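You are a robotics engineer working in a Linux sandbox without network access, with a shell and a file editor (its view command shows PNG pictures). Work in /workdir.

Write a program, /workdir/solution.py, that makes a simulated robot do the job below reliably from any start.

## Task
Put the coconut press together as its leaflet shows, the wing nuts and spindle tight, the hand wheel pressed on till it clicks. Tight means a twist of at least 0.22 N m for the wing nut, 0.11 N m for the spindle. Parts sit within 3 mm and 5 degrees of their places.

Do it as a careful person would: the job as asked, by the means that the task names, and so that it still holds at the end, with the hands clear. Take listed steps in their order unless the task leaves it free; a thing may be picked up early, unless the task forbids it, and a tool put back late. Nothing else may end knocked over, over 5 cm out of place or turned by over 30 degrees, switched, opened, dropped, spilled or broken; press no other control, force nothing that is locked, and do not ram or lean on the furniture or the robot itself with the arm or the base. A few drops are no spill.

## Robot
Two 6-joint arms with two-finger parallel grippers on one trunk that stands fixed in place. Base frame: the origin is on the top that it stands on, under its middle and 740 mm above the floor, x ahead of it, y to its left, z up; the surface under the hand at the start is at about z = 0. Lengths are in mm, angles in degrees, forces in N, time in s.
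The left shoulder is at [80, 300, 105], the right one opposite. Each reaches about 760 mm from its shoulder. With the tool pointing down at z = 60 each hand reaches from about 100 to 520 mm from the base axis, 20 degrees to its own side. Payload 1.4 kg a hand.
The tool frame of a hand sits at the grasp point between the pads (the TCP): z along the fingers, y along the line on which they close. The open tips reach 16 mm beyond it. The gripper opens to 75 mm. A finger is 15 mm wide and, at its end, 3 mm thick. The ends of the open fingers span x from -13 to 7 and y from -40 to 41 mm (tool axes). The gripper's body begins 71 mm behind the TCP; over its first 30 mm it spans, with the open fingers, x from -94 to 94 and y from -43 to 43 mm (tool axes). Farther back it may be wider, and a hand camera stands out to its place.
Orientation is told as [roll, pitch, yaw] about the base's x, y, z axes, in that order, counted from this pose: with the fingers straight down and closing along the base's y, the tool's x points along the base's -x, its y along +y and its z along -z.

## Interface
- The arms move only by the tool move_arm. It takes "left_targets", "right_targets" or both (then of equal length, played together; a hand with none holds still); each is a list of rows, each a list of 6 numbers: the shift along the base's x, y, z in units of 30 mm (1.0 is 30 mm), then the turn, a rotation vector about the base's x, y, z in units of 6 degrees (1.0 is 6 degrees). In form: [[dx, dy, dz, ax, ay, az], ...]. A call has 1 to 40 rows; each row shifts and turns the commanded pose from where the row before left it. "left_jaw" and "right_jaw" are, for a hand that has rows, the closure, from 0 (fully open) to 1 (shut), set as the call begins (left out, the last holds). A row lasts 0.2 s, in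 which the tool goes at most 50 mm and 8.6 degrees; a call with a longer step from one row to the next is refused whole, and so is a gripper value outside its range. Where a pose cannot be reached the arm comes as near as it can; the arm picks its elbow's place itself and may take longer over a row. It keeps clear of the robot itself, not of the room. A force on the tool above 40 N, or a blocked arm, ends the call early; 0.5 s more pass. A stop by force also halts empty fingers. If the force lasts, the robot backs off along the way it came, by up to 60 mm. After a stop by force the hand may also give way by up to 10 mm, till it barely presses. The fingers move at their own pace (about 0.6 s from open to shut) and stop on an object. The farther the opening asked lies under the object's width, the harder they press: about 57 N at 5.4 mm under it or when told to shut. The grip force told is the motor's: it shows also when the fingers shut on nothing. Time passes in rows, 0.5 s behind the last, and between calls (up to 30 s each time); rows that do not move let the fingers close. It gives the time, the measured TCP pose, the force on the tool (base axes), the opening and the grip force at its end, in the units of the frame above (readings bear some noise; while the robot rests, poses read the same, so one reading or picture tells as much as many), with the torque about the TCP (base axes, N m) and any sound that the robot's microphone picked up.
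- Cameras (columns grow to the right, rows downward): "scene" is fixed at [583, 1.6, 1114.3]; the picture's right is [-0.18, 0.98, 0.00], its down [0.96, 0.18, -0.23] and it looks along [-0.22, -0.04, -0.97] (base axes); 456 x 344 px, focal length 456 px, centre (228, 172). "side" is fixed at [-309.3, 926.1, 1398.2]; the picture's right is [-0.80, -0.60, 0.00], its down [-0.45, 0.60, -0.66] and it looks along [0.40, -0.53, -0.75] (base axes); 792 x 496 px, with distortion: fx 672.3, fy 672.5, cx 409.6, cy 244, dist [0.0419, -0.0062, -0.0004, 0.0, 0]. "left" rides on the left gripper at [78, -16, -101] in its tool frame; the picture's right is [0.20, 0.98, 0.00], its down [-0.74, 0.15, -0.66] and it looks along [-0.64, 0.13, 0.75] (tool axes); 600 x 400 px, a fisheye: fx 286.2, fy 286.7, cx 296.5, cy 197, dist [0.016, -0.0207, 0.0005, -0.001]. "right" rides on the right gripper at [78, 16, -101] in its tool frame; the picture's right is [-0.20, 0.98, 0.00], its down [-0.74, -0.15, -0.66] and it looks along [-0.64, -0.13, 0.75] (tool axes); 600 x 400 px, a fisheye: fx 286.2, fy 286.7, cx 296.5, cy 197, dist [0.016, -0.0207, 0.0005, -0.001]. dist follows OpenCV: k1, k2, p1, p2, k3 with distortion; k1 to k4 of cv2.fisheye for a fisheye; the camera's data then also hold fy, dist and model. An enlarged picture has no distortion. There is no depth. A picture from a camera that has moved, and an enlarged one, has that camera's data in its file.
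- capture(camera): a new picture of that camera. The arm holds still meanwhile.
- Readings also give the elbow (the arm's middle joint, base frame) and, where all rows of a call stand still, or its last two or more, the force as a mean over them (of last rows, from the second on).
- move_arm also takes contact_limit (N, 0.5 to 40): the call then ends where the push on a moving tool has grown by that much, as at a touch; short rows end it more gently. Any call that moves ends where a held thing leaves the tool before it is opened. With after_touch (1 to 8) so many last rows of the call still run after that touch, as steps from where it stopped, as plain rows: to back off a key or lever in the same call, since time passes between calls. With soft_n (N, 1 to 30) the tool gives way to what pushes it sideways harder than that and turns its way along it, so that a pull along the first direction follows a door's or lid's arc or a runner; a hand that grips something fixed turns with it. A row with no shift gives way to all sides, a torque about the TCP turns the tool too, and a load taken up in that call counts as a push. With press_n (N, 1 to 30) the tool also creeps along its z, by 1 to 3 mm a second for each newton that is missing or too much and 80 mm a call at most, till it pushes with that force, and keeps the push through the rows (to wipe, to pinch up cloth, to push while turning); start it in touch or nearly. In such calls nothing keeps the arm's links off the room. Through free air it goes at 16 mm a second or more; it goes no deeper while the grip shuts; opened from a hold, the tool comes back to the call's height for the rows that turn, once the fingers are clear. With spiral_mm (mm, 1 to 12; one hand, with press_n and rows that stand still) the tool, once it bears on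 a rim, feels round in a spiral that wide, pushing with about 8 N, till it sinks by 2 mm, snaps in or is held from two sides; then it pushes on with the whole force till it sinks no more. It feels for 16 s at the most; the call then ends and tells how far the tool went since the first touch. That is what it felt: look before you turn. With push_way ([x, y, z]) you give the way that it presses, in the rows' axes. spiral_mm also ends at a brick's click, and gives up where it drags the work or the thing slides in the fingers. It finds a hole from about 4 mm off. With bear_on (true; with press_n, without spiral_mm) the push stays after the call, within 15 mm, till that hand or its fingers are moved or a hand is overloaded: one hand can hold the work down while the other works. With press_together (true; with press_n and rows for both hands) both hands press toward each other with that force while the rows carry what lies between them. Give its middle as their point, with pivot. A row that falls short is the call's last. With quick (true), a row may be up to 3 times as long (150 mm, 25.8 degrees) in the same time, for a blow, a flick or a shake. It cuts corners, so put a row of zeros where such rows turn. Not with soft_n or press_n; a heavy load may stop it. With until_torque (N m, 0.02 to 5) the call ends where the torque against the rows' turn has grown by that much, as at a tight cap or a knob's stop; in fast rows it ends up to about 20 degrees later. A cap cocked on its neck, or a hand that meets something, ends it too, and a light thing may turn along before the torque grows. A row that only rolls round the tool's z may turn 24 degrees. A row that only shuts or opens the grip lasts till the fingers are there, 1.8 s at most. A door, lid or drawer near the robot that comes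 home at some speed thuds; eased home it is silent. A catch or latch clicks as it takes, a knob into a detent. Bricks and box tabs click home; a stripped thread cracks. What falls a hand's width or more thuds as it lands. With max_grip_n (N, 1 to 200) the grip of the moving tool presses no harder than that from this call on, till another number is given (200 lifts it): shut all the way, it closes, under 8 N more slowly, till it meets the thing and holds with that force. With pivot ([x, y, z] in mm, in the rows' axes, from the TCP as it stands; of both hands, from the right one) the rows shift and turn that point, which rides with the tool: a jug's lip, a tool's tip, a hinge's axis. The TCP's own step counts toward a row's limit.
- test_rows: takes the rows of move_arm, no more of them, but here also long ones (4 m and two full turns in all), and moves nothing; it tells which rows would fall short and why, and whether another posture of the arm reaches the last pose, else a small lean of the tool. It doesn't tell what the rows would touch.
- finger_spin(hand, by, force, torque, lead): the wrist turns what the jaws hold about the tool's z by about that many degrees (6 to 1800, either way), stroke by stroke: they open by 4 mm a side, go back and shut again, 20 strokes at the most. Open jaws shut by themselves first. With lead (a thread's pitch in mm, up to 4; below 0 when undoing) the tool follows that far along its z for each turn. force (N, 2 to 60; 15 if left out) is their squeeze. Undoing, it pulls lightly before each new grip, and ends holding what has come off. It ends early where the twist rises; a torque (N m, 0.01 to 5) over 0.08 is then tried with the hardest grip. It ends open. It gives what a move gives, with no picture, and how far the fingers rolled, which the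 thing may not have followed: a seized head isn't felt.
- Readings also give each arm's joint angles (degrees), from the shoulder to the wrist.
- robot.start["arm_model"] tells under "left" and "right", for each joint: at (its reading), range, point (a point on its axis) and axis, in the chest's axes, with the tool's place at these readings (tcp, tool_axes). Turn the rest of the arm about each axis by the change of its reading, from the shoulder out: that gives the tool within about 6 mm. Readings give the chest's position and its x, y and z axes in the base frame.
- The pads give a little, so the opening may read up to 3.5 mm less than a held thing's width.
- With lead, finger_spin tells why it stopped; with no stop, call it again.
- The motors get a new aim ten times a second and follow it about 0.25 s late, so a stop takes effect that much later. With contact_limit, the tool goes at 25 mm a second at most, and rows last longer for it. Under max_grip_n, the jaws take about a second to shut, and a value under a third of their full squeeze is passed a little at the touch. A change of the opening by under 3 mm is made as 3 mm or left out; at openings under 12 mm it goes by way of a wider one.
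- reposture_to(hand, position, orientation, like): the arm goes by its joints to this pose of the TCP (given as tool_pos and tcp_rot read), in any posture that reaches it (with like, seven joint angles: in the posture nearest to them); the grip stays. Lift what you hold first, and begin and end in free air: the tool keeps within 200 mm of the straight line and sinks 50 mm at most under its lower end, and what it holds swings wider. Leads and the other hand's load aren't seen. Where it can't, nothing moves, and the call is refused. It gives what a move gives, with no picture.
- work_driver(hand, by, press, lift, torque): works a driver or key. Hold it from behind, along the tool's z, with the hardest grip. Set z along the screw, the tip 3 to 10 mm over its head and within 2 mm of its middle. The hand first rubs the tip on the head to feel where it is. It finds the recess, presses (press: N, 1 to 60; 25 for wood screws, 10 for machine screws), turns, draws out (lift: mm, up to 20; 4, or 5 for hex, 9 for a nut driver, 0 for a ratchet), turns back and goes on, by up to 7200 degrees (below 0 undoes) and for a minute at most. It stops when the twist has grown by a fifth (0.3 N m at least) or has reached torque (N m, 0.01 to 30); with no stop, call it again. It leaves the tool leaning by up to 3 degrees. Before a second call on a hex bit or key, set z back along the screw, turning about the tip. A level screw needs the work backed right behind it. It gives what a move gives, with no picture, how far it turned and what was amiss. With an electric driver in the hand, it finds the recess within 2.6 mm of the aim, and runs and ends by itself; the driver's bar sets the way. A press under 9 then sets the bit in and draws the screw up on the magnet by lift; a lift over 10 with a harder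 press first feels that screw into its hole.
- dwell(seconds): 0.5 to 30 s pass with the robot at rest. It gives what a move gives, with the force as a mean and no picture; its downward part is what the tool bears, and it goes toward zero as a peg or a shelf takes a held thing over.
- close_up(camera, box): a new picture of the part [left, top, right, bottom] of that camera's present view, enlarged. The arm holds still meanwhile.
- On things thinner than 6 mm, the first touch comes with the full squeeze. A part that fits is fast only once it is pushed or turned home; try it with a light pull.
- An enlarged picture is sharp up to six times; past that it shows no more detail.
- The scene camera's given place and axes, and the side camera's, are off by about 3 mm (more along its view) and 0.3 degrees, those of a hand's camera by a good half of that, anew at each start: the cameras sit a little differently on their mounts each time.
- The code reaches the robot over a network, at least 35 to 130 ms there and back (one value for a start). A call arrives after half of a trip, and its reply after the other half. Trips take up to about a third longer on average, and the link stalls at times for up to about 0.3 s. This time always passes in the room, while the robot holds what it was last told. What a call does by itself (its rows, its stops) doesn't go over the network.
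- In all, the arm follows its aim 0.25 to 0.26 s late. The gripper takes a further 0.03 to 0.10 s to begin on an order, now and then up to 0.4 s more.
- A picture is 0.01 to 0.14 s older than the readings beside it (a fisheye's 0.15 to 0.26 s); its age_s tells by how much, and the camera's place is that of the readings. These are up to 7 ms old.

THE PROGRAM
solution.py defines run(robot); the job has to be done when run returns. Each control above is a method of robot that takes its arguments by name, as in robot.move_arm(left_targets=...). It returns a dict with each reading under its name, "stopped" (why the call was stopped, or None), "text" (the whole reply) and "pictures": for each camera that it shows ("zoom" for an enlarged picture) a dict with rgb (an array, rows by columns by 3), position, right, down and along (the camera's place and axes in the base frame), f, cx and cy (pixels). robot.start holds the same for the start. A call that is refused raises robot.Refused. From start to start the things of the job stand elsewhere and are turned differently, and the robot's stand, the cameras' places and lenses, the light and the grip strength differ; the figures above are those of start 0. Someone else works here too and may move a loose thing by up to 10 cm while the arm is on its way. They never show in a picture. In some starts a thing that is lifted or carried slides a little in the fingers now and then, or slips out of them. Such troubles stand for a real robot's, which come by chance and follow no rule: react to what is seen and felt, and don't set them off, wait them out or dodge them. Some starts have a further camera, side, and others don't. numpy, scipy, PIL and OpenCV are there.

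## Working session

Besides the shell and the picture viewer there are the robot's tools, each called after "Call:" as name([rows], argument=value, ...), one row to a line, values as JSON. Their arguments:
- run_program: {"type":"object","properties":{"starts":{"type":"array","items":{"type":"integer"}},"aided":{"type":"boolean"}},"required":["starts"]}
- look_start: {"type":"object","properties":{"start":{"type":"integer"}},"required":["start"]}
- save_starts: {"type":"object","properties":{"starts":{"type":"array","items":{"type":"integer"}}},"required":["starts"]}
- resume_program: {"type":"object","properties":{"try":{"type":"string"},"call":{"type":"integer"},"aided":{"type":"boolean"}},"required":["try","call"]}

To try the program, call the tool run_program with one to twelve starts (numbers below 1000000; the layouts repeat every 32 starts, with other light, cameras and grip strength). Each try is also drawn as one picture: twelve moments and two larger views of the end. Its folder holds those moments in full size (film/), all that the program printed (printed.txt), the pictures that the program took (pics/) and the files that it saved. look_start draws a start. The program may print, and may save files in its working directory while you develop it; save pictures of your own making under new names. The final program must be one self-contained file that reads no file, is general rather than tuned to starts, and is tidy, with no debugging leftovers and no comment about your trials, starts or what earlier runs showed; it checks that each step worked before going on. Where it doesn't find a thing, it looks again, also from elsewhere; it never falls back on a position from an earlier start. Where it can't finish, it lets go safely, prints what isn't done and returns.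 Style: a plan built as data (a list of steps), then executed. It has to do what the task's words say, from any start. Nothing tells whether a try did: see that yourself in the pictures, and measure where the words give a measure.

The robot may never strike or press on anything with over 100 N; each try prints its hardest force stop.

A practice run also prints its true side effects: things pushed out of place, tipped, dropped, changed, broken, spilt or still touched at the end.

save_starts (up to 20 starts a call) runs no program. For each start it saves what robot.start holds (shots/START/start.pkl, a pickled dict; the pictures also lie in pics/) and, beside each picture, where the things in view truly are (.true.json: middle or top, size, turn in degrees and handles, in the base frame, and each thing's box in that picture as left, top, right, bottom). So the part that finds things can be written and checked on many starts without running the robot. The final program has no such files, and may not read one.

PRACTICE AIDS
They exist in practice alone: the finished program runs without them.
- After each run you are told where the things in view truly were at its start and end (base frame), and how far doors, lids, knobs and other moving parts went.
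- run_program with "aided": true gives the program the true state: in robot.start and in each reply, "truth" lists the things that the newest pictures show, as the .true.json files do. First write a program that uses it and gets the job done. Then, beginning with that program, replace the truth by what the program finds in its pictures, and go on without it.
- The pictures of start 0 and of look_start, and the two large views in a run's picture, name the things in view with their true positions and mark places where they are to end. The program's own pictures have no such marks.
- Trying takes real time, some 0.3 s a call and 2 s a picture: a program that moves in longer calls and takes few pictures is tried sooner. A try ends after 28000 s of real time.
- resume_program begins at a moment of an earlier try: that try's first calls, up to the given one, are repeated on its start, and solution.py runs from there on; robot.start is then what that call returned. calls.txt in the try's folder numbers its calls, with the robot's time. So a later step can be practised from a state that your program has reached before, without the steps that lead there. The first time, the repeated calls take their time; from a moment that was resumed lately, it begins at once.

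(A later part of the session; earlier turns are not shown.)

```bash
cd /workdir && cp -r src src_c9 && cat src/70_plan* src/80_moves*
```

```text
# ---------------------------------------------------------------- keeping clear, and choosing grips

class Room:
    """What one arm has to keep clear of, but for some things; extra shapes count as well.

    alone: take the other arm to be parked.
    """
    OWN = 10                                # the robot keeps its hands at least this far from the arms' feet

    def __init__(self, world, arm, but=(), extra=(), alone=False):
        self.arm = arm
        shapes = world.obstacles((*but, arm.held)) + list(extra)
        self.shapes = [(shape, inv(pose), apply(pose, shape.centre)) for shape, pose in shapes]
        other = arm.other
        self.other = other.balls(PARKED[other.name], other.gap) if alone else other.bulk()
        self.other = self.other[self.other[:, 3] > 9]
        reach = np.vstack([AREA[world.top > 0], [(0, -410)]] + [apply(pose, shape.corners)[:, :2]
                                                                for shape, pose in world.shapes()])
        self.far, self.right = max(reach[:, 0].max(), 600) + 10, reach[:, 1].min() - 80

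    def apart(self, points):
        """How far points lie from the things and the room's walls."""
        gaps, square = np.minimum(self.far - points[:, 0], points[:, 1] - self.right), (points ** 2).sum(1)
        for shape, back, centre in self.shapes:
            near = np.flatnonzero(square - 2 * points @ centre + centre @ centre < (shape.radius + shape.NEAR) ** 2)
            margin = self.OWN * (shape is ARM_FOOT)
            gaps[near] = np.minimum(gaps[near], shape.distance(apply(back, points[near])) - margin)
        return gaps

    def gaps(self, balls):
        points = balls[..., :3].reshape(-1, 3)
        gaps = np.minimum(points[:, 2], self.apart(points))
        near = np.flatnonzero(((points > self.other[:, :3].min(0) - 130)
                               & (points < self.other[:, :3].max(0) + 130)).all(1))
        for *centre, radius in self.other:
            gaps[near] = np.minimum(gaps[near], np.linalg.norm(points[near] - centre, axis=1) - radius - 15)
        return gaps.reshape(balls.shape[:-1]) - balls[..., 3]

    def spare(self, q, gap):
        """The arm's clearance for close work, in multiples of what each part of it needs."""
        balls = self.arm.balls(q, gap)[..., :-2, :]
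        return (self.gaps(balls) / np.interp(balls[..., 3], (2, 8, 20, 46), (1.6, 4, 7, 12))).min(-1)

    def clearance(self, q):
        """The clearance in mm of the arm and its load."""
        arm = self.arm
        balls = arm.balls(q, arm.gap)[..., :-2, :]
        if arm.held:
            skin = apply(inv(arm.pose()) @ arm.held.pose(), arm.held.shape.skin)
            balls = np.concatenate([balls, placed(chain(q, arm.base)[0], np.c_[skin, np.full(len(skin), 3)])], -2)
        return self.gaps(balls).min(-1)

    def passable(self, a, b, ends, margin):
        """Is the straight way between two sets of joint angles free? Near the route's ends less room will do."""
        q = np.linspace(a, b, int(travel(a, b) / 14) + 2)
        need = np.min([np.minimum(margin, clear - 3 + 0.15 * travel(q, end)) for end, clear in ends], axis=0)
        return (self.clearance(q) > need).all()

    def route(self, goal, margin=20):
        """True joint angles that lead from where the arm is to goal."""
        arm, random = self.arm, np.random.default_rng(0)
        start = joints_for(arm.pose(), arm.base)
        ends = [(q, self.clearance(q)) for q in (start, goal)]
        if self.passable(start, goal, ends, margin):
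            return [goal]
        for count, spread in ((60, 0.6), (160, 1.0), (300, 1.8)):
            share = random.uniform(-0.3, 1.3, (count, 1)).clip(0, 1)
            vias = start + share * (goal - start) + spread * random.normal(size=(count, 6)) * [8, 12, 14, 14, 10, 18]
            vias += spread * random.uniform(size=(count, 1)) * [0, -35, 0, 8, 0, 0]
            vias = vias.clip(LOW + arm.bias + 5, HIGH + arm.bias - 5)
            nodes = np.vstack([start, goal, vias[(self.clearance(vias) > margin) & (arm.ease(vias) > 0)]])
            lean = chain(nodes, arm.base)[0][:, 2, :3]
            cost = travel(nodes[:, None], nodes) + 40 + 300 * np.linalg.norm(lean[:, None] - lean, axis=2)
            free = set()
            for _ in range(6 * count):
                length, before = dijkstra(cost, indices=1, return_predecessors=True)
                if np.isinf(length[0]):
                    break
                legs = [(0, before[0])]
                while legs[-1][1] != 1:
                    legs.append((legs[-1][1], before[legs[-1][1]]))
                for i, j in legs:
                    if (i, j) not in free and not self.passable(nodes[i], nodes[j], ends, margin):
                        cost[i, j] = cost[j, i] = 0
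                        break
                    free.add((i, j))
                else:
                    return [nodes[j] for _, j in legs]
        if margin > 8:
            return self.route(goal, margin / 2)
        raise Trouble("no free way for the arm")

    def merits(self, tools, gaps, lifts):
        """How good tool poses are to work at, coming straight from above; above zero they will do."""
        q = joints_for(shifted(tools[..., None, :, :], np.outer(lifts, Z)), self.arm.base)
        merit = np.minimum((self.arm.ease(q).min(-1) - 2.5) / 14, 1)
        for T in self.arm.barred:
            merit[np.linalg.norm((tools - T) * [1, 1, 1, 0.015], axis=(-2, -1)) < 0.3] = -1
        ease = merit.copy()
        for k, gap in itertools.product(range(len(lifts)), np.unique(gaps)):
            left = (merit > 0) & (gaps == gap)
            if left.any():
                merit[left] = np.minimum(merit[left], (self.spare(q[left][:, k], gap) - 1) / 1.5)
        return np.where(merit > 0, merit + 0.3 * ease, -1)


def travel(a, b):
    """About how far the hand goes between two sets of joint angles, in mm."""
    return np.linalg.norm((a - b) * [7, 6, 5, 3.5, 3, 2], axis=-1)


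PAD = np.array([-1.0, 0, 9])                # the point between the pads that a part is held at


def jaw_frames(sites, tilts, floor=None, about=None, back=0.0):
    """Tool frames in a part's frame, with the jaws leaning about their closing line.

    sites: (x, y, direction of closing); floor: the height that the fingertips reach down to;
    about: instead of that, the height of the pads' middle; back: how far the hand stays back from there.
    """
    frames = []
    for (x, y, yaw), tilt in itertools.product(sites, tilts):
        R = rot(Z * (yaw - 90)) @ rot(-Y * tilt) @ DOWN
        z = about or floor + 7 * np.cos(np.radians(tilt)) + 7.5 * abs(np.sin(np.radians(tilt)))
        frames.append(frame([x, y, z] - R @ (PAD + back * Z), R))
    return frames


class Grips:
    """Ways to take a part with a squeeze of force.

    Each family is (cost, the part's width there, the room left on each side of it, frames).
    A cost of 1 marks those that only serve to move the part to a better place on the table.
    """

    def __init__(self, force, *families):
        self.force, self.frames = force, np.array([T for *_, frames in families for T in frames])
        costs, self.widths, play = np.array([figures for *figures, frames in families for _ in frames]).T
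        self.openings, self.firm = np.minimum(self.widths + 2 * play, OPENING), costs < 1
        self.costs = costs + np.abs(np.degrees(np.arctan2(self.frames[:, 2, 0], -self.frames[:, 2, 2]))) / 200


def alike(kind):
    """The turns about its z that leave a part as it is."""
    return turns(360 / kind.fold if kind.fold else 15)


def on_wall(radius, angles):
    return [(radius * np.cos(np.radians(a)), radius * np.sin(np.radians(a)), a + flip)
            for a in angles for flip in (0, 180)]


def across(*directions):
    return [(0, 0, direction) for direction in directions]


TILTS, LYING = range(-40, 61, 10), [*range(-142, -37, 15), *range(38, 143, 15)]
GRIPS = {
    "beaker": Grips(12, (0, 52, 9, jaw_frames(across(90), TILTS, 23))),
    "pan": Grips(45, (0, 3, 7, jaw_frames(on_wall(64.5, range(-65, 246, 10)), range(-20, 41, 10), 7.5))),
    "sieve": Grips(30, (0, 16, 11, jaw_frames(across(90), TILTS, 8.5))),
    "bag": Grips(20, (0, 23, 11, jaw_frames(across(90), TILTS, 54.5))),
    "cylinder": Grips(45, (0, 3, 8, jaw_frames(on_wall(46.3, [0]), TILTS, 73))),
    "piston": Grips(40, (0, 24, 11, jaw_frames(across(90), TILTS, 29.5))),
    "crossbar": Grips(55, (0, 31.7, 9, jaw_frames(across(90), TILTS, 3)),
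                      (0.2, 28.5, 9, jaw_frames(across(*range(-75, 76, 15)), TILTS, 14.3))),
    "nut": Grips(40, (0, 20.7, 9, jaw_frames(across(90), TILTS, 3.5)),
                 (0.2, 20.7, 9, jaw_frames(across(75, 105), TILTS, 3.5)),
                 (0.5, 20.7, 10, jaw_frames(across(60, 120), TILTS, 3.5)),
                 (1, 43.6, 8, jaw_frames(across(0), range(-50, 61, 5), about=19))),
    "spindle": Grips(50, (0, 27.6, 10, jaw_frames(across(90), [*range(-140, -29, 10), *range(30, 141, 5)], about=57)),
                     (0.5, 27.6, 5, jaw_frames(across(90), LYING, about=57)),
                     *((0.7, 13.4, 5, jaw_frames(across(90), LYING, about=z, back=4 - z / 10)) for z in (9, 20, 32))),
    "wheel": Grips(55, (0, 48.5, 9, jaw_frames(across(30), range(-40, 81, 10), about=19.5)),
                   (0.5, 54.6, 8, jaw_frames(across(0), range(-40, 81, 10), about=19.5))),
}


def grips_of(thing):
    return GRIPS[thing.name.split()[-1]]
# ---------------------------------------------------------------- getting about, and finding things

class Scout:
    """Moves the arms through free air, and keeps the picture of the table up to date."""
    PARKINGS = ((45, 0), (0, 40), (70, 15), (20, -12))         # turns of the left and the right arm

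    def __init__(self, robot):
        self.world, self.random = World(robot), np.random.default_rng(1)
        self.arms = self.world.arms

    def drive(self, arm, joints, last=None, **options):
        """Go round all that is in the way to true joint angles; last is the reading to end at."""
        route = Room(self.world, arm).route(joints, 20 if arm.calibrated else 40)
        path = [q - arm.bias for q in route]
        arm.glide(path if last is None else path[:-1] + [last], **options)

    def go(self, arm, goal, **options):
        self.drive(arm, joints_for(goal, arm.base), arm.readings_for(goal), **options)

    def rise(self, arm, least):
        """Go straight up by least, and farther until the hand is clear, as far as the arm reaches."""
        lifts = np.arange(5.0, 125, 5)
        q = joints_for(shifted(arm.pose(), np.outer(lifts, Z)), arm.base)
        count = np.argmin(np.r_[arm.ease(q) > 1, False])
        if count:
            clear = Room(self.world, arm).clearance(q[:count])
            enough = (lifts[:count] >= least) & (clear > min(12, clear.max() - 2))
            arm.glide(arm.line(shifted(arm.pose(), lifts[enough.argmax() if enough.any() else count - 1] * Z)), pace=12)

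    def park(self, arm, turn=None):
        turn = self.PARKINGS[0][self.arms.index(arm)] if turn is None else turn
        rest = REST + turn * np.eye(6)[0]
        if travel(arm.q + arm.bias, rest) > 60:
            self.drive(arm, rest, pace=46)

    def clear_for(self, arm):
        self.park(arm.other)

    def viewpoint(self, arm, target, distance, steep):
        """True joint angles from which the hand's camera sees the target past its fingers; None if there are none."""
        camera, room, count = inv(arm.pose()) @ arm.camera.pose(), Room(self.world, arm, alone=True), 3000
        turn, pitch, side = self.random.uniform((-180, -80, -35), (180, 30, 35), (count, 3)).T
        R = spin(2, turn) @ spin(1, pitch) @ spin(0, side) @ DOWN
        sight = R @ unit(camera[:3, 2] - 0.25 * camera[:3, 1])
        eyes = target - distance * self.random.uniform(0.8, 1.3, (count, 1)) * sight
        q = joints_for(frame(eyes - R @ camera[:3, 3], R), arm.base)
        merit = -steep * sight[:, 2] - travel(q, arm.q) / 5000
        left = np.flatnonzero((arm.ease(q) > 8) & (sight[:, 2] < -0.4))
        left = left[np.argsort(-merit[left])][:200]
        for k in left[room.clearance(q[left]) > (30 if arm.calibrated else 55)] if len(left) else ():
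            if not any(shape.hides(apply(back, [target - 60 * sight[k]]), apply(back, eyes[k]))[0]
                       for shape, back, _ in room.shapes):
                return q[k]
        return None

    def face(self, target, distance, steep=1.0, arms=None):
        """Turn the camera of the nearest hand that can on a point; gives that arm, or None."""
        for arm in arms or sorted(self.arms, key=lambda arm: np.linalg.norm(arm.base - target)):
            q = self.viewpoint(arm, target, distance, steep) if arms or arm.calibrated else None
            if q is not None:
                self.clear_for(arm)
                self.drive(arm, q, gap=OPENING)
                return arm
        return None

    def calibrate(self, arm):
        """Learn the arm's errors from views of the things near it."""
        world, views = self.world, 0
        places = sorted((thing.pose()[:3, 3] for thing in world.things.values() if thing.known),
                        key=lambda p: np.linalg.norm(p - arm.base - [300, 0, -100]))
        for target in [(world["stand"].pose()[:3, 3] + places[0]) / 2, *places[:5]]:
            if views < 2 and self.face(target, 330, arms=[arm]) and world.orient(arm):
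                arm.calibrated, views = True, views + 1
                trace("calibrated", arm.name, arm.bias)
        if not arm.calibrated:
            raise Trouble(f"the {arm.name} hand's camera recognises nothing")

    def missing(self):
        return [thing for thing in self.world.things.values() if not thing.known]

    def sweep(self):
        """Search the fixed cameras' views for what is missing, with the arms parked this way and that."""
        world = self.world
        for turns_ in self.PARKINGS:
            for arm, turn in zip(self.arms, turns_):
                self.park(arm, turn)
            for camera in world.fixed:
                world.find(camera, self.missing())
                for thing in world.things.values():
                    if thing.known and thing not in world.met[camera.name] and world.look_at(camera, thing):
                        world.met[camera.name].add(thing)
            if not self.missing():
                break
        world.note_clutter()

    def explore(self):
        """Search with a hand's camera where a missing thing is likeliest to be; false if all has been searched."""
        world = self.world
        within = np.min([distance_from(arm.base) for arm in self.arms], axis=0) < 720
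        free = Room(world, self.arms[0]).apart(np.insert(AREA, 2, 5, 2).reshape(-1, 3)).reshape(within.shape) > 5
        hope = ndimage.gaussian_filter(world.hope * (1 + 6 * world.odd) * (world.top & ~world.warm) * within * free, 10)
        if hope.max() < 0.02:
            return False
        target = AREA[np.unravel_index(hope.argmax(), hope.shape)]
        world.hope[distance_from(target) < 70] *= 0.3
        arm = self.face(np.r_[target, 0], 310)
        trace("explore", target, hope.max(), arm and arm.name, [thing.name for thing in self.missing()])
        if arm:
            world.orient(arm)
            world.find(arm.camera, self.missing())
        return True

    def sights(self, point):
        """Hands' cameras that are turned on a point, each time from a new side."""
        for steep in (1.0, 0.0, -0.3):
            arm = self.face(point, 250, steep)
            if arm:
                self.world.orient(arm)
                yield arm.camera

    def recheck(self, thing):
        """Look at a thing from new sides; forget its place if it is not there."""
        world, loose = self.world, thing.parent is None
        thing.sure = False
        for camera in self.sights(thing.middle()):
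            if loose and (not thing.known or thing.sure or world.confirm(camera, thing) is not None):
                return
            if not loose and (world.look_at(camera, thing) or 0) > 0.65:
                return
        world.lose(thing)

    def check_turn(self, thing):
        """Make sure which way a part with a sign points."""
        cameras = itertools.chain(self.world.fixed, self.sights(thing.middle()))
        if thing.kind.sign and not any(self.world.read_sign(camera, thing) for camera in cameras):
            raise Trouble(f"it cannot be seen which way the {thing.name} points")

    def take_stock(self, looks=10):
        """See each loose thing with a hand's camera, and search for those that are missing."""
        for _ in range(looks):
            unsure = [thing for thing in self.world.things.values()
                      if thing.known and thing.parent is None and not thing.sure and thing.name != "leaflet"]
            if unsure:
                self.recheck(unsure[-1])
            elif not (self.missing() and self.explore()):
                break
        self.world.note_clutter()

    def search(self):
        """Search the whole table anew."""
        self.world.hope = np.maximum(self.world.hope, 0.3)
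        self.sweep()
        self.take_stock(20)

    def begin(self):
        """Find the things, and learn the errors of cameras and arms."""
        world = self.world
        for arm in self.arms:
            world.check_mount(arm)
        world.find(world.fixed[0], [world["stand"], world["leaflet"]])
        self.sweep()
        if not world["stand"].known:
            raise Trouble("the stand is not to be found")
        for arm in self.arms:
            self.calibrate(arm)
        self.take_stock(16)
```

```bash
cd /workdir && cat src/85_skills*
```

```text
# ---------------------------------------------------------------- picking and placing

class Step:
    """A part and its seat, a frame on a support (None: the table); free: its turn about the vertical is free.

    gates: the heights above the seat at which the part has to pass something closely;
    slack: how exactly it has to be aimed there; leeway: how far it may be set toward the middle of the stand;
    finish: the Worker's method that ends the step; beside: other parts that show where the seat is;
    thread: its pitch, its turns and the twist that is tight.
    """

    def __init__(self, part, support, seat, gates, slack, leeway=0.0, free=True, finish="set_down", beside=(),
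                 thread=(0, 0, 0)):
        self.part, self.support, self.offset, self.gates = part, support, seat, gates
        self.slack, self.leeway, self.free, self.finish, self.beside = slack, leeway, free, finish, beside
        self.pitch, self.turns, self.torque = thread

    def tolerance(self, thing):
        lean = np.clip(100 / thing.shape.radius, 1, 2)
        turn = 8 if self.free else np.degrees(self.slack / thing.shape.radius) + 0.2
        return np.array([self.slack, self.slack, 2.5, lean, lean, turn])


Choice = collections.namedtuple("Choice", "merit arm grip width opening way")


class Planner(Scout):
    """Chooses arm and grip for a step."""

    def seat(self, step):
        if not step.support:
            return step.offset
        seat = self.world[step.support].pose() @ step.offset
        inward = (self.world["stand"].pose() - seat)[:3, 3] * [1, 1, 0]
        return shifted(seat, unit(inward) * min(np.linalg.norm(inward), step.leeway))

    def table_merits(self, arm, thing, poses, which=slice(None)):
        """Merits of grips on a thing that lies at each of the poses: (pose, grip, like turn of the part)."""
        grips = grips_of(thing)
        tools = poses[:, None, None] @ alike(thing.kind) @ grips.frames[which, None]
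        room = Room(self.world, arm, (thing,), [(thing.shape, poses[0])] if len(poses) == 1 else [], True)
        merits, level = np.full(tools.shape[:3], -1.0), np.abs(tools[..., 2, 1]) < 0.14
        gaps = np.broadcast_to(grips.openings[which, None], merits.shape)
        merits[level] = room.merits(tools[level], gaps[level], (0, 22, 44))
        return merits

    def seat_merits(self, arm, step):
        """Merits of each grip (rows) for each way (columns) in which the part may be turned at its seat."""
        thing, seat, top = self.world[step.part], self.seat(step), max(step.gates)
        grips, ways = grips_of(thing), turns(15) if step.free else alike(thing.kind)
        room = Room(self.world, arm, (thing,), [] if step.free else [(thing.shape, seat)], True)
        lifts = (top - 5, top + 22) if step.pitch else (0, top / 2 + 6, top + 22)
        merits = room.merits(seat @ ways @ grips.frames[:, None], grips.openings[:, None], lifts)
        merits[~grips.firm] = -1
        if step.pitch:
            merits = np.min([np.roll(merits, k, 1) for k in range(4)], axis=0)
        return merits, ways

    def best(self, arm, thing, pick, place, ways, which=slice(None)):
        """The best choice from the merits of picking (grip, like turn) and of placing (grip, way)."""
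        grips, a, b = grips_of(thing), pick.max(1), place.max(1)
        merit = np.where(np.minimum(a, b) > 0, np.minimum(a, b) + 0.2 * (a + b) - grips.costs[which] + 1.5, 0)
        g = merit.argmax()
        like = alike(thing.kind)[pick[g].argmax()]
        return Choice(merit[g], arm, like @ grips.frames[which][g], grips.widths[which][g], grips.openings[which][g],
                      ways[place[g].argmax()] @ inv(like))

    def choose(self, step):
        thing = self.world[step.part]
        return max((self.best(arm, thing, self.table_merits(arm, thing, thing.pose()[None])[0],
                              *self.seat_merits(arm, step)) for arm in self.arms), key=lambda choice: choice.merit)

    def free_places(self, thing, count):
        """Poses at random in which the thing would lie on bare table, well clear of all else."""
        world, rest = self.world, thing.kind.rests[0]
        cells = AREA[(ndimage.distance_transform_edt(world.top) * CELL > 45) & (world.bare > 0)]
        cells = cells[np.min([np.linalg.norm(cells - arm.base[:2], axis=1) for arm in self.arms], axis=0) < 470]
        cells = cells[self.random.integers(len(cells), size=40 * count)]
        poses = frame(np.c_[cells, np.zeros(len(cells))], spin(2, self.random.uniform(0, 360, len(cells)))) @ rest
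        skin = thing.shape.skin[::len(thing.shape.skin) // 60 + 1]
        balls = placed(poses, np.c_[skin, np.zeros(len(skin))])
        bare = ndimage.map_coordinates(world.bare, np.moveaxis(balls[..., :2] - AREA[0, 0], -1, 0) / CELL, order=0)
        clear = Room(world, self.arms[0], (thing,)).apart(balls[..., :3].reshape(-1, 3)).reshape(len(poses), -1)
        poses = poses[(clear.min(1) > 22) & bare.all(1)][:count]
        if not len(poses):
            raise Trouble("no free place on the table")
        return poses

    def onward(self, step, poses):
        """For each pose on the table, the merit of the best grip that takes the part from there to its seat."""
        thing, best = self.world[step.part], np.zeros(len(poses))
        for arm in self.arms:
            place = self.seat_merits(arm, step)[0]
            which = leading(thing, place)
            merits = np.minimum(self.table_merits(arm, thing, poses, which).max(2), place[which].max(1))
            best = np.maximum(best, (merits - 0.5 * grips_of(thing).costs[which]).max(1, initial=0))
        return best

    def relay(self, step):
        """The choice that best takes the part to a better place on the table, and the step to that place."""
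        thing, found = self.world[step.part], []
        poses = self.free_places(thing, 250)
        onward = self.onward(step, poses)
        order = np.argsort(-onward)[:60]
        for arm in self.arms:
            pick = self.table_merits(arm, thing, thing.pose()[None])[0]
            which = leading(thing, pick)
            for k, place in zip(order, self.table_merits(arm, thing, poses[order], which)) if which else ():
                choice = self.best(arm, thing, pick[which], place, alike(thing.kind), which)
                merit = choice.merit and max(choice.merit + onward[k] - 1.3, (choice.merit + onward[k]) / 20)
                found.append((choice._replace(merit=merit), poses[k]))
        choice, pose = max(found, key=lambda entry: entry[0].merit, default=(Choice(0, *[None] * 5), None))
        return choice, Step(step.part, None, pose, (0,), 4, free=False)


def leading(thing, merits):
    """The numbers of the best few grips."""
    return [g for g in np.argsort(grips_of(thing).costs - merits.max(1) + 9 * (merits.max(1) <= 0))[:10]
            if merits[g].max() > 0]


class Worker(Planner):
    IN_HAND = [3, 1, 3, 3, 5, 3]

    def hover(self, thing, tool):
        """The lift of the tool at which its fingertips are well above the thing."""
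        return apply(thing.pose(), thing.shape.corners)[:, 2].max() - tool[2, 3] + 42

    def pick(self, thing, choice):
        world, arm = self.world, choice.arm
        tool = lambda lift: shifted(thing.pose() @ choice.grip, lift * Z)
        high, arm.opening = self.hover(thing, tool(0)), choice.opening
        arm.barred.append(tool(0))
        self.go(arm, tool(high), gap=arm.opening)
        missing, lay = self.missing(), thing.local
        world.orient(arm)
        if self.missing() != missing or not (world.look_at if thing.parent else world.confirm)(arm.camera, thing) \
                or thing.local is not lay:
            raise Trouble(f"things are not as they were at the {thing.name}")
        if not (Room(world, arm, (thing,)).spare(joints_for(tool(0), arm.base), arm.opening) > 0.4
                and arm.reaches(arm.line(tool(-1)))):
            raise Trouble(f"the hand cannot get to the {thing.name} this way")
        arm.glide(arm.line(tool(high - 20)), pace=10)
        if world.look_at(arm.camera, thing) == 0:
            raise Trouble(f"the {thing.name} is not where it was")
        arm.settle(tool(high - 20), PAD, [3, 3, 6, 3, 3, 3], 3)
        arm.glide(arm.line(tool(0)), pace=10)
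        world.look_at(arm.camera, thing)
        if arm.settle(tool(0), PAD, [1.6, 1.6, 1.4, 2.5, 2.5, 3], 4)[1] > 2.2:
            raise Trouble(f"the fingers do not get round the {thing.name}")
        arm.jaws(0, rows=7, max_grip_n=grips_of(thing).force)
        trace("gripped", thing.name, arm.gap, arm.squeeze)
        if not choice.width - 4.5 < arm.gap < choice.width + 4:
            raise Trouble(f"the fingers did not get the {thing.name}")
        arm.held = thing
        arm.drag.carry(min(thing.shape.radius / 350, 0.2))
        thing.hang_on(arm, [0.8, 1.2, 0.8, 1.5, 1.5, 1.5], self.IN_HAND)
        self.rise(arm, 35)
        self.check_hold(arm)
        arm.barred.pop()

    def check_hold(self, arm):
        thing = arm.held
        self.world.belief.loosen(thing.name, [0.1, 0.05, 0.1, 0.1, 0.2, 0.1])
        if not self.world.look_at(arm.camera, thing):
            raise Trouble(f"the {thing.name} is not in the hand as it was")
        trace("hold", thing.name, arm.gap, arm.squeeze, self.world.belief[thing.name])

    def measure(self, arm, step):
        """Look at the held part and at its seat with every camera that can see them."""
        world, thing = self.world, arm.held
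        self.check_hold(arm)
        if step.support:
            around = [world[name] for name in (step.support, *step.beside)]
            points = np.vstack([apply(T, thing.shape.corners * [1.25, 1.25, 1]) for T in (thing.pose(), self.seat(step))])
            world.look(arm.camera, around, points)
            for camera in world.fixed:
                world.look(camera, [*around, thing], points)
            trace("relative", thing.name, (inv(self.seat(step)) @ thing.pose())[:3, 3], lean_of(thing.pose()), "sd", np.sqrt(np.diag(thing.seen_from(world[step.support])[1])))

    def height(self, step):
        return self.world[step.part].pose()[2, 3] - self.seat(step)[2, 3]

    def misfit(self, step):
        """How far the part is from its seat, or from its thread, in multiples of what will do."""
        thing = self.world[step.part]
        T = inv(self.seat(step)) @ thing.pose()
        turn = 0 if step.free else wrap(yaw_of(T), 360 / thing.kind.fold)
        return max(np.hypot(*T[:2, 3]) / 2.2, (T[2, 3] - step.turns * step.pitch) / 2.4, -T[2, 3] / 4,
                   lean_of(T) / 4, abs(turn) / 4)

    def clicked(self):
        return any(sound in arm.heard for arm in self.arms for sound in ("snap", "click"))

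    def seated(self, step):
        return self.clicked() if step.finish == "press_on" else self.misfit(step) < 1

    def align(self, arm, step, tool, gate, fine=1.0):
        """Hold the part just over a gate, exactly in line with its seat."""
        thing = arm.held
        arm.glide(arm.line(tool(gate + 4)), pace=8, free=gate == step.gates[0])
        for _ in range(3):
            self.measure(arm, step)
            foot = (inv(arm.pose()) @ thing.pose())[:3, 3]
            if not arm.settle(tool(gate + 4), foot, fine * step.tolerance(thing))[0]:
                break

    def bring(self, arm, step, way):
        """Carry the held part over its seat; gives the tool's frame for each height of the part above it."""
        thing = arm.held
        tool = lambda lift: shifted(self.seat(step) @ way @ inv(thing.pose()) @ arm.pose(), lift * Z)
        self.go(arm, tool(step.gates[0] + 22))
        self.world.orient(arm)
        self.measure(arm, step)
        self.align(arm, step, tool, step.gates[0])
        return tool

    def lower(self, arm, step, tool):
        """Lower the held part through its gates."""
        thing = arm.held
        for gate in step.gates:
            for attempt in range(5):
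                if attempt or gate != step.gates[0]:
                    self.align(arm, step, tool, gate)
                arm.glide(arm.line(tool(max(gate - 7 - 2 * attempt, -3))), pace=5, free=False)
                self.check_hold(arm)
                trace("gate", gate, self.height(step), arm.force, (inv(self.seat(step)) @ thing.pose())[:2, 3])
                if self.height(step) < gate - 3:
                    break
            else:
                raise Trouble(f"the {thing.name} does not go in")

    def set_down(self, arm, step, tool):
        thing, world = arm.held, self.world
        if step.support:
            self.lower(arm, step, tool)
        goal = 0.0
        for _ in range(20):
            goal = max(self.height(step) - 12, -2.5) if goal > -2.5 else goal - self.height(step)
            arm.glide(arm.line(tool(goal)), pace=5, free=False, still=2)
            trace("down", goal, self.height(step), arm.force, (inv(self.seat(step)) @ thing.pose())[:2, 3])
            if self.height(step) > goal + 8 or (goal <= -2.5 and self.height(step) < 1.2):
                break
        self.measure(arm, step)
        if self.height(step) > 5:
            raise Trouble(f"the {thing.name} does not go down")
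        if step.support and np.linalg.norm((thing.pose() - self.seat(step))[:2, 3]) > 1:
            self.align(arm, step, tool, -3, 0.7)
        self.release(arm, world["stand"] if step.support else None)
        seen = [world.look_at(camera, thing, [world[step.support]] if step.support else [])
                for camera in (arm.camera, *world.fixed)]
        trace("placed", thing.name, seen, (inv(self.seat(step)) @ thing.pose())[:3, 3], lean_of(thing.pose()), "in stand", (inv(world["stand"].pose()) @ thing.pose())[:3, 3])
        if not any(seen):
            raise Trouble(f"the {thing.name} is not where it was put")

    def release(self, arm, parent):
        arm.held.hang_on(parent, [0.7, 0.7, 0.7, 0.7, 0.7, 1], [2, 2, 2, 2, 2, 2])
        arm.held = None
        self.let_go(arm)

    def let_go(self, arm):
        arm.jaws(arm.opening, rows=3)
        arm.drag.carry(0)
        self.rise(arm, 20)

    def carry_out(self, step, choice):
        trace("choose", step.part, step.support, choice.arm.name, choice.merit, choice.width, lean_of(DOWN @ choice.grip[:3, :3]), self.seat(step)[:3, 3])
        self.clear_for(choice.arm)
        self.pick(self.world[step.part], choice)
        getattr(self, step.finish)(choice.arm, step, self.bring(choice.arm, step, choice.way))

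    def take_to_seat(self, step):
        """Take the part to its seat, by way of a better place on the table where no good grip does it at once."""
        choice = self.choose(step)
        for count in range(3):
            if choice.merit > (0 if count else 1.6):
                break
            first, relay = self.relay(step)
            if first.merit <= (choice.merit and choice.merit + 0.25):
                break
            self.carry_out(relay, first)
            choice = self.choose(step)
        if choice.merit <= 0:
            for arm in self.arms:
                arm.barred.clear()
            raise Trouble(f"no grip takes the {step.part} to its seat")
        self.carry_out(step, choice)

    def lay_down(self, arm, step):
        """Put the held part on a free place on the table."""
        thing = arm.held
        poses, ways = self.free_places(thing, 150), alike(thing.kind)
        tools = poses[:, None] @ ways @ inv(thing.pose()) @ arm.pose()
        merits = Room(self.world, arm, alone=True).merits(tools, arm.opening, (0, 22, 44))
        worth = np.where(merits > 0, merits + self.onward(step, poses)[:, None] - np.abs(tools[..., 2, 1]), -9)
        k, way = np.unravel_index(worth.argmax(), worth.shape)
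        aside = Step(step.part, None, poses[k], (0,), 4, free=False)
        self.rise(arm, 10)
        self.set_down(arm, aside, self.bring(arm, aside, ways[way]))

    def suppose_seated(self, step, yaw=0.0):
        self.world[step.part].put(step.offset @ flat(0, 0, yaw, step.turns * step.pitch), [1] * 6,
                                  self.world[step.support], [3, 3, 4, 4, 4, 30 if step.free else 5])

    def unload(self, arm, step):
        """Be rid of the held part: let go of it at its seat or lay it down, if it is still in the hand."""
        world, thing = self.world, arm.held
        arm.jaws(None)
        if arm.gap < 1.5:
            arm.held, T = None, inv(self.seat(step)) @ thing.pose()
            if np.hypot(*T[:2, 3]) < 40:
                self.suppose_seated(step, yaw_of(T))
            else:
                world.lose(thing)
            return self.let_go(arm)
        thing.play = 2.5 * np.array(self.IN_HAND)
        world.look_at(arm.camera, thing)
        if self.seated(step) or self.misfit(step) < 1:
            self.release(arm, world["stand"])
        else:
            self.lay_down(arm, step)

    def recover(self, step):
        """After trouble: get the hands empty and clear, and see where the part is."""
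        thing = self.world[step.part]
        for arm in self.arms:
            if arm.held:
                self.unload(arm, step)
            elif Room(self.world, arm).clearance(joints_for(arm.pose(), arm.base)) < 12:
                self.let_go(arm)
        if thing.known and thing.parent:
            self.recheck(thing)
        if thing.known and thing.parent and self.height(step) < -5:
            self.world.lose(thing)
        thing.sure = False
```

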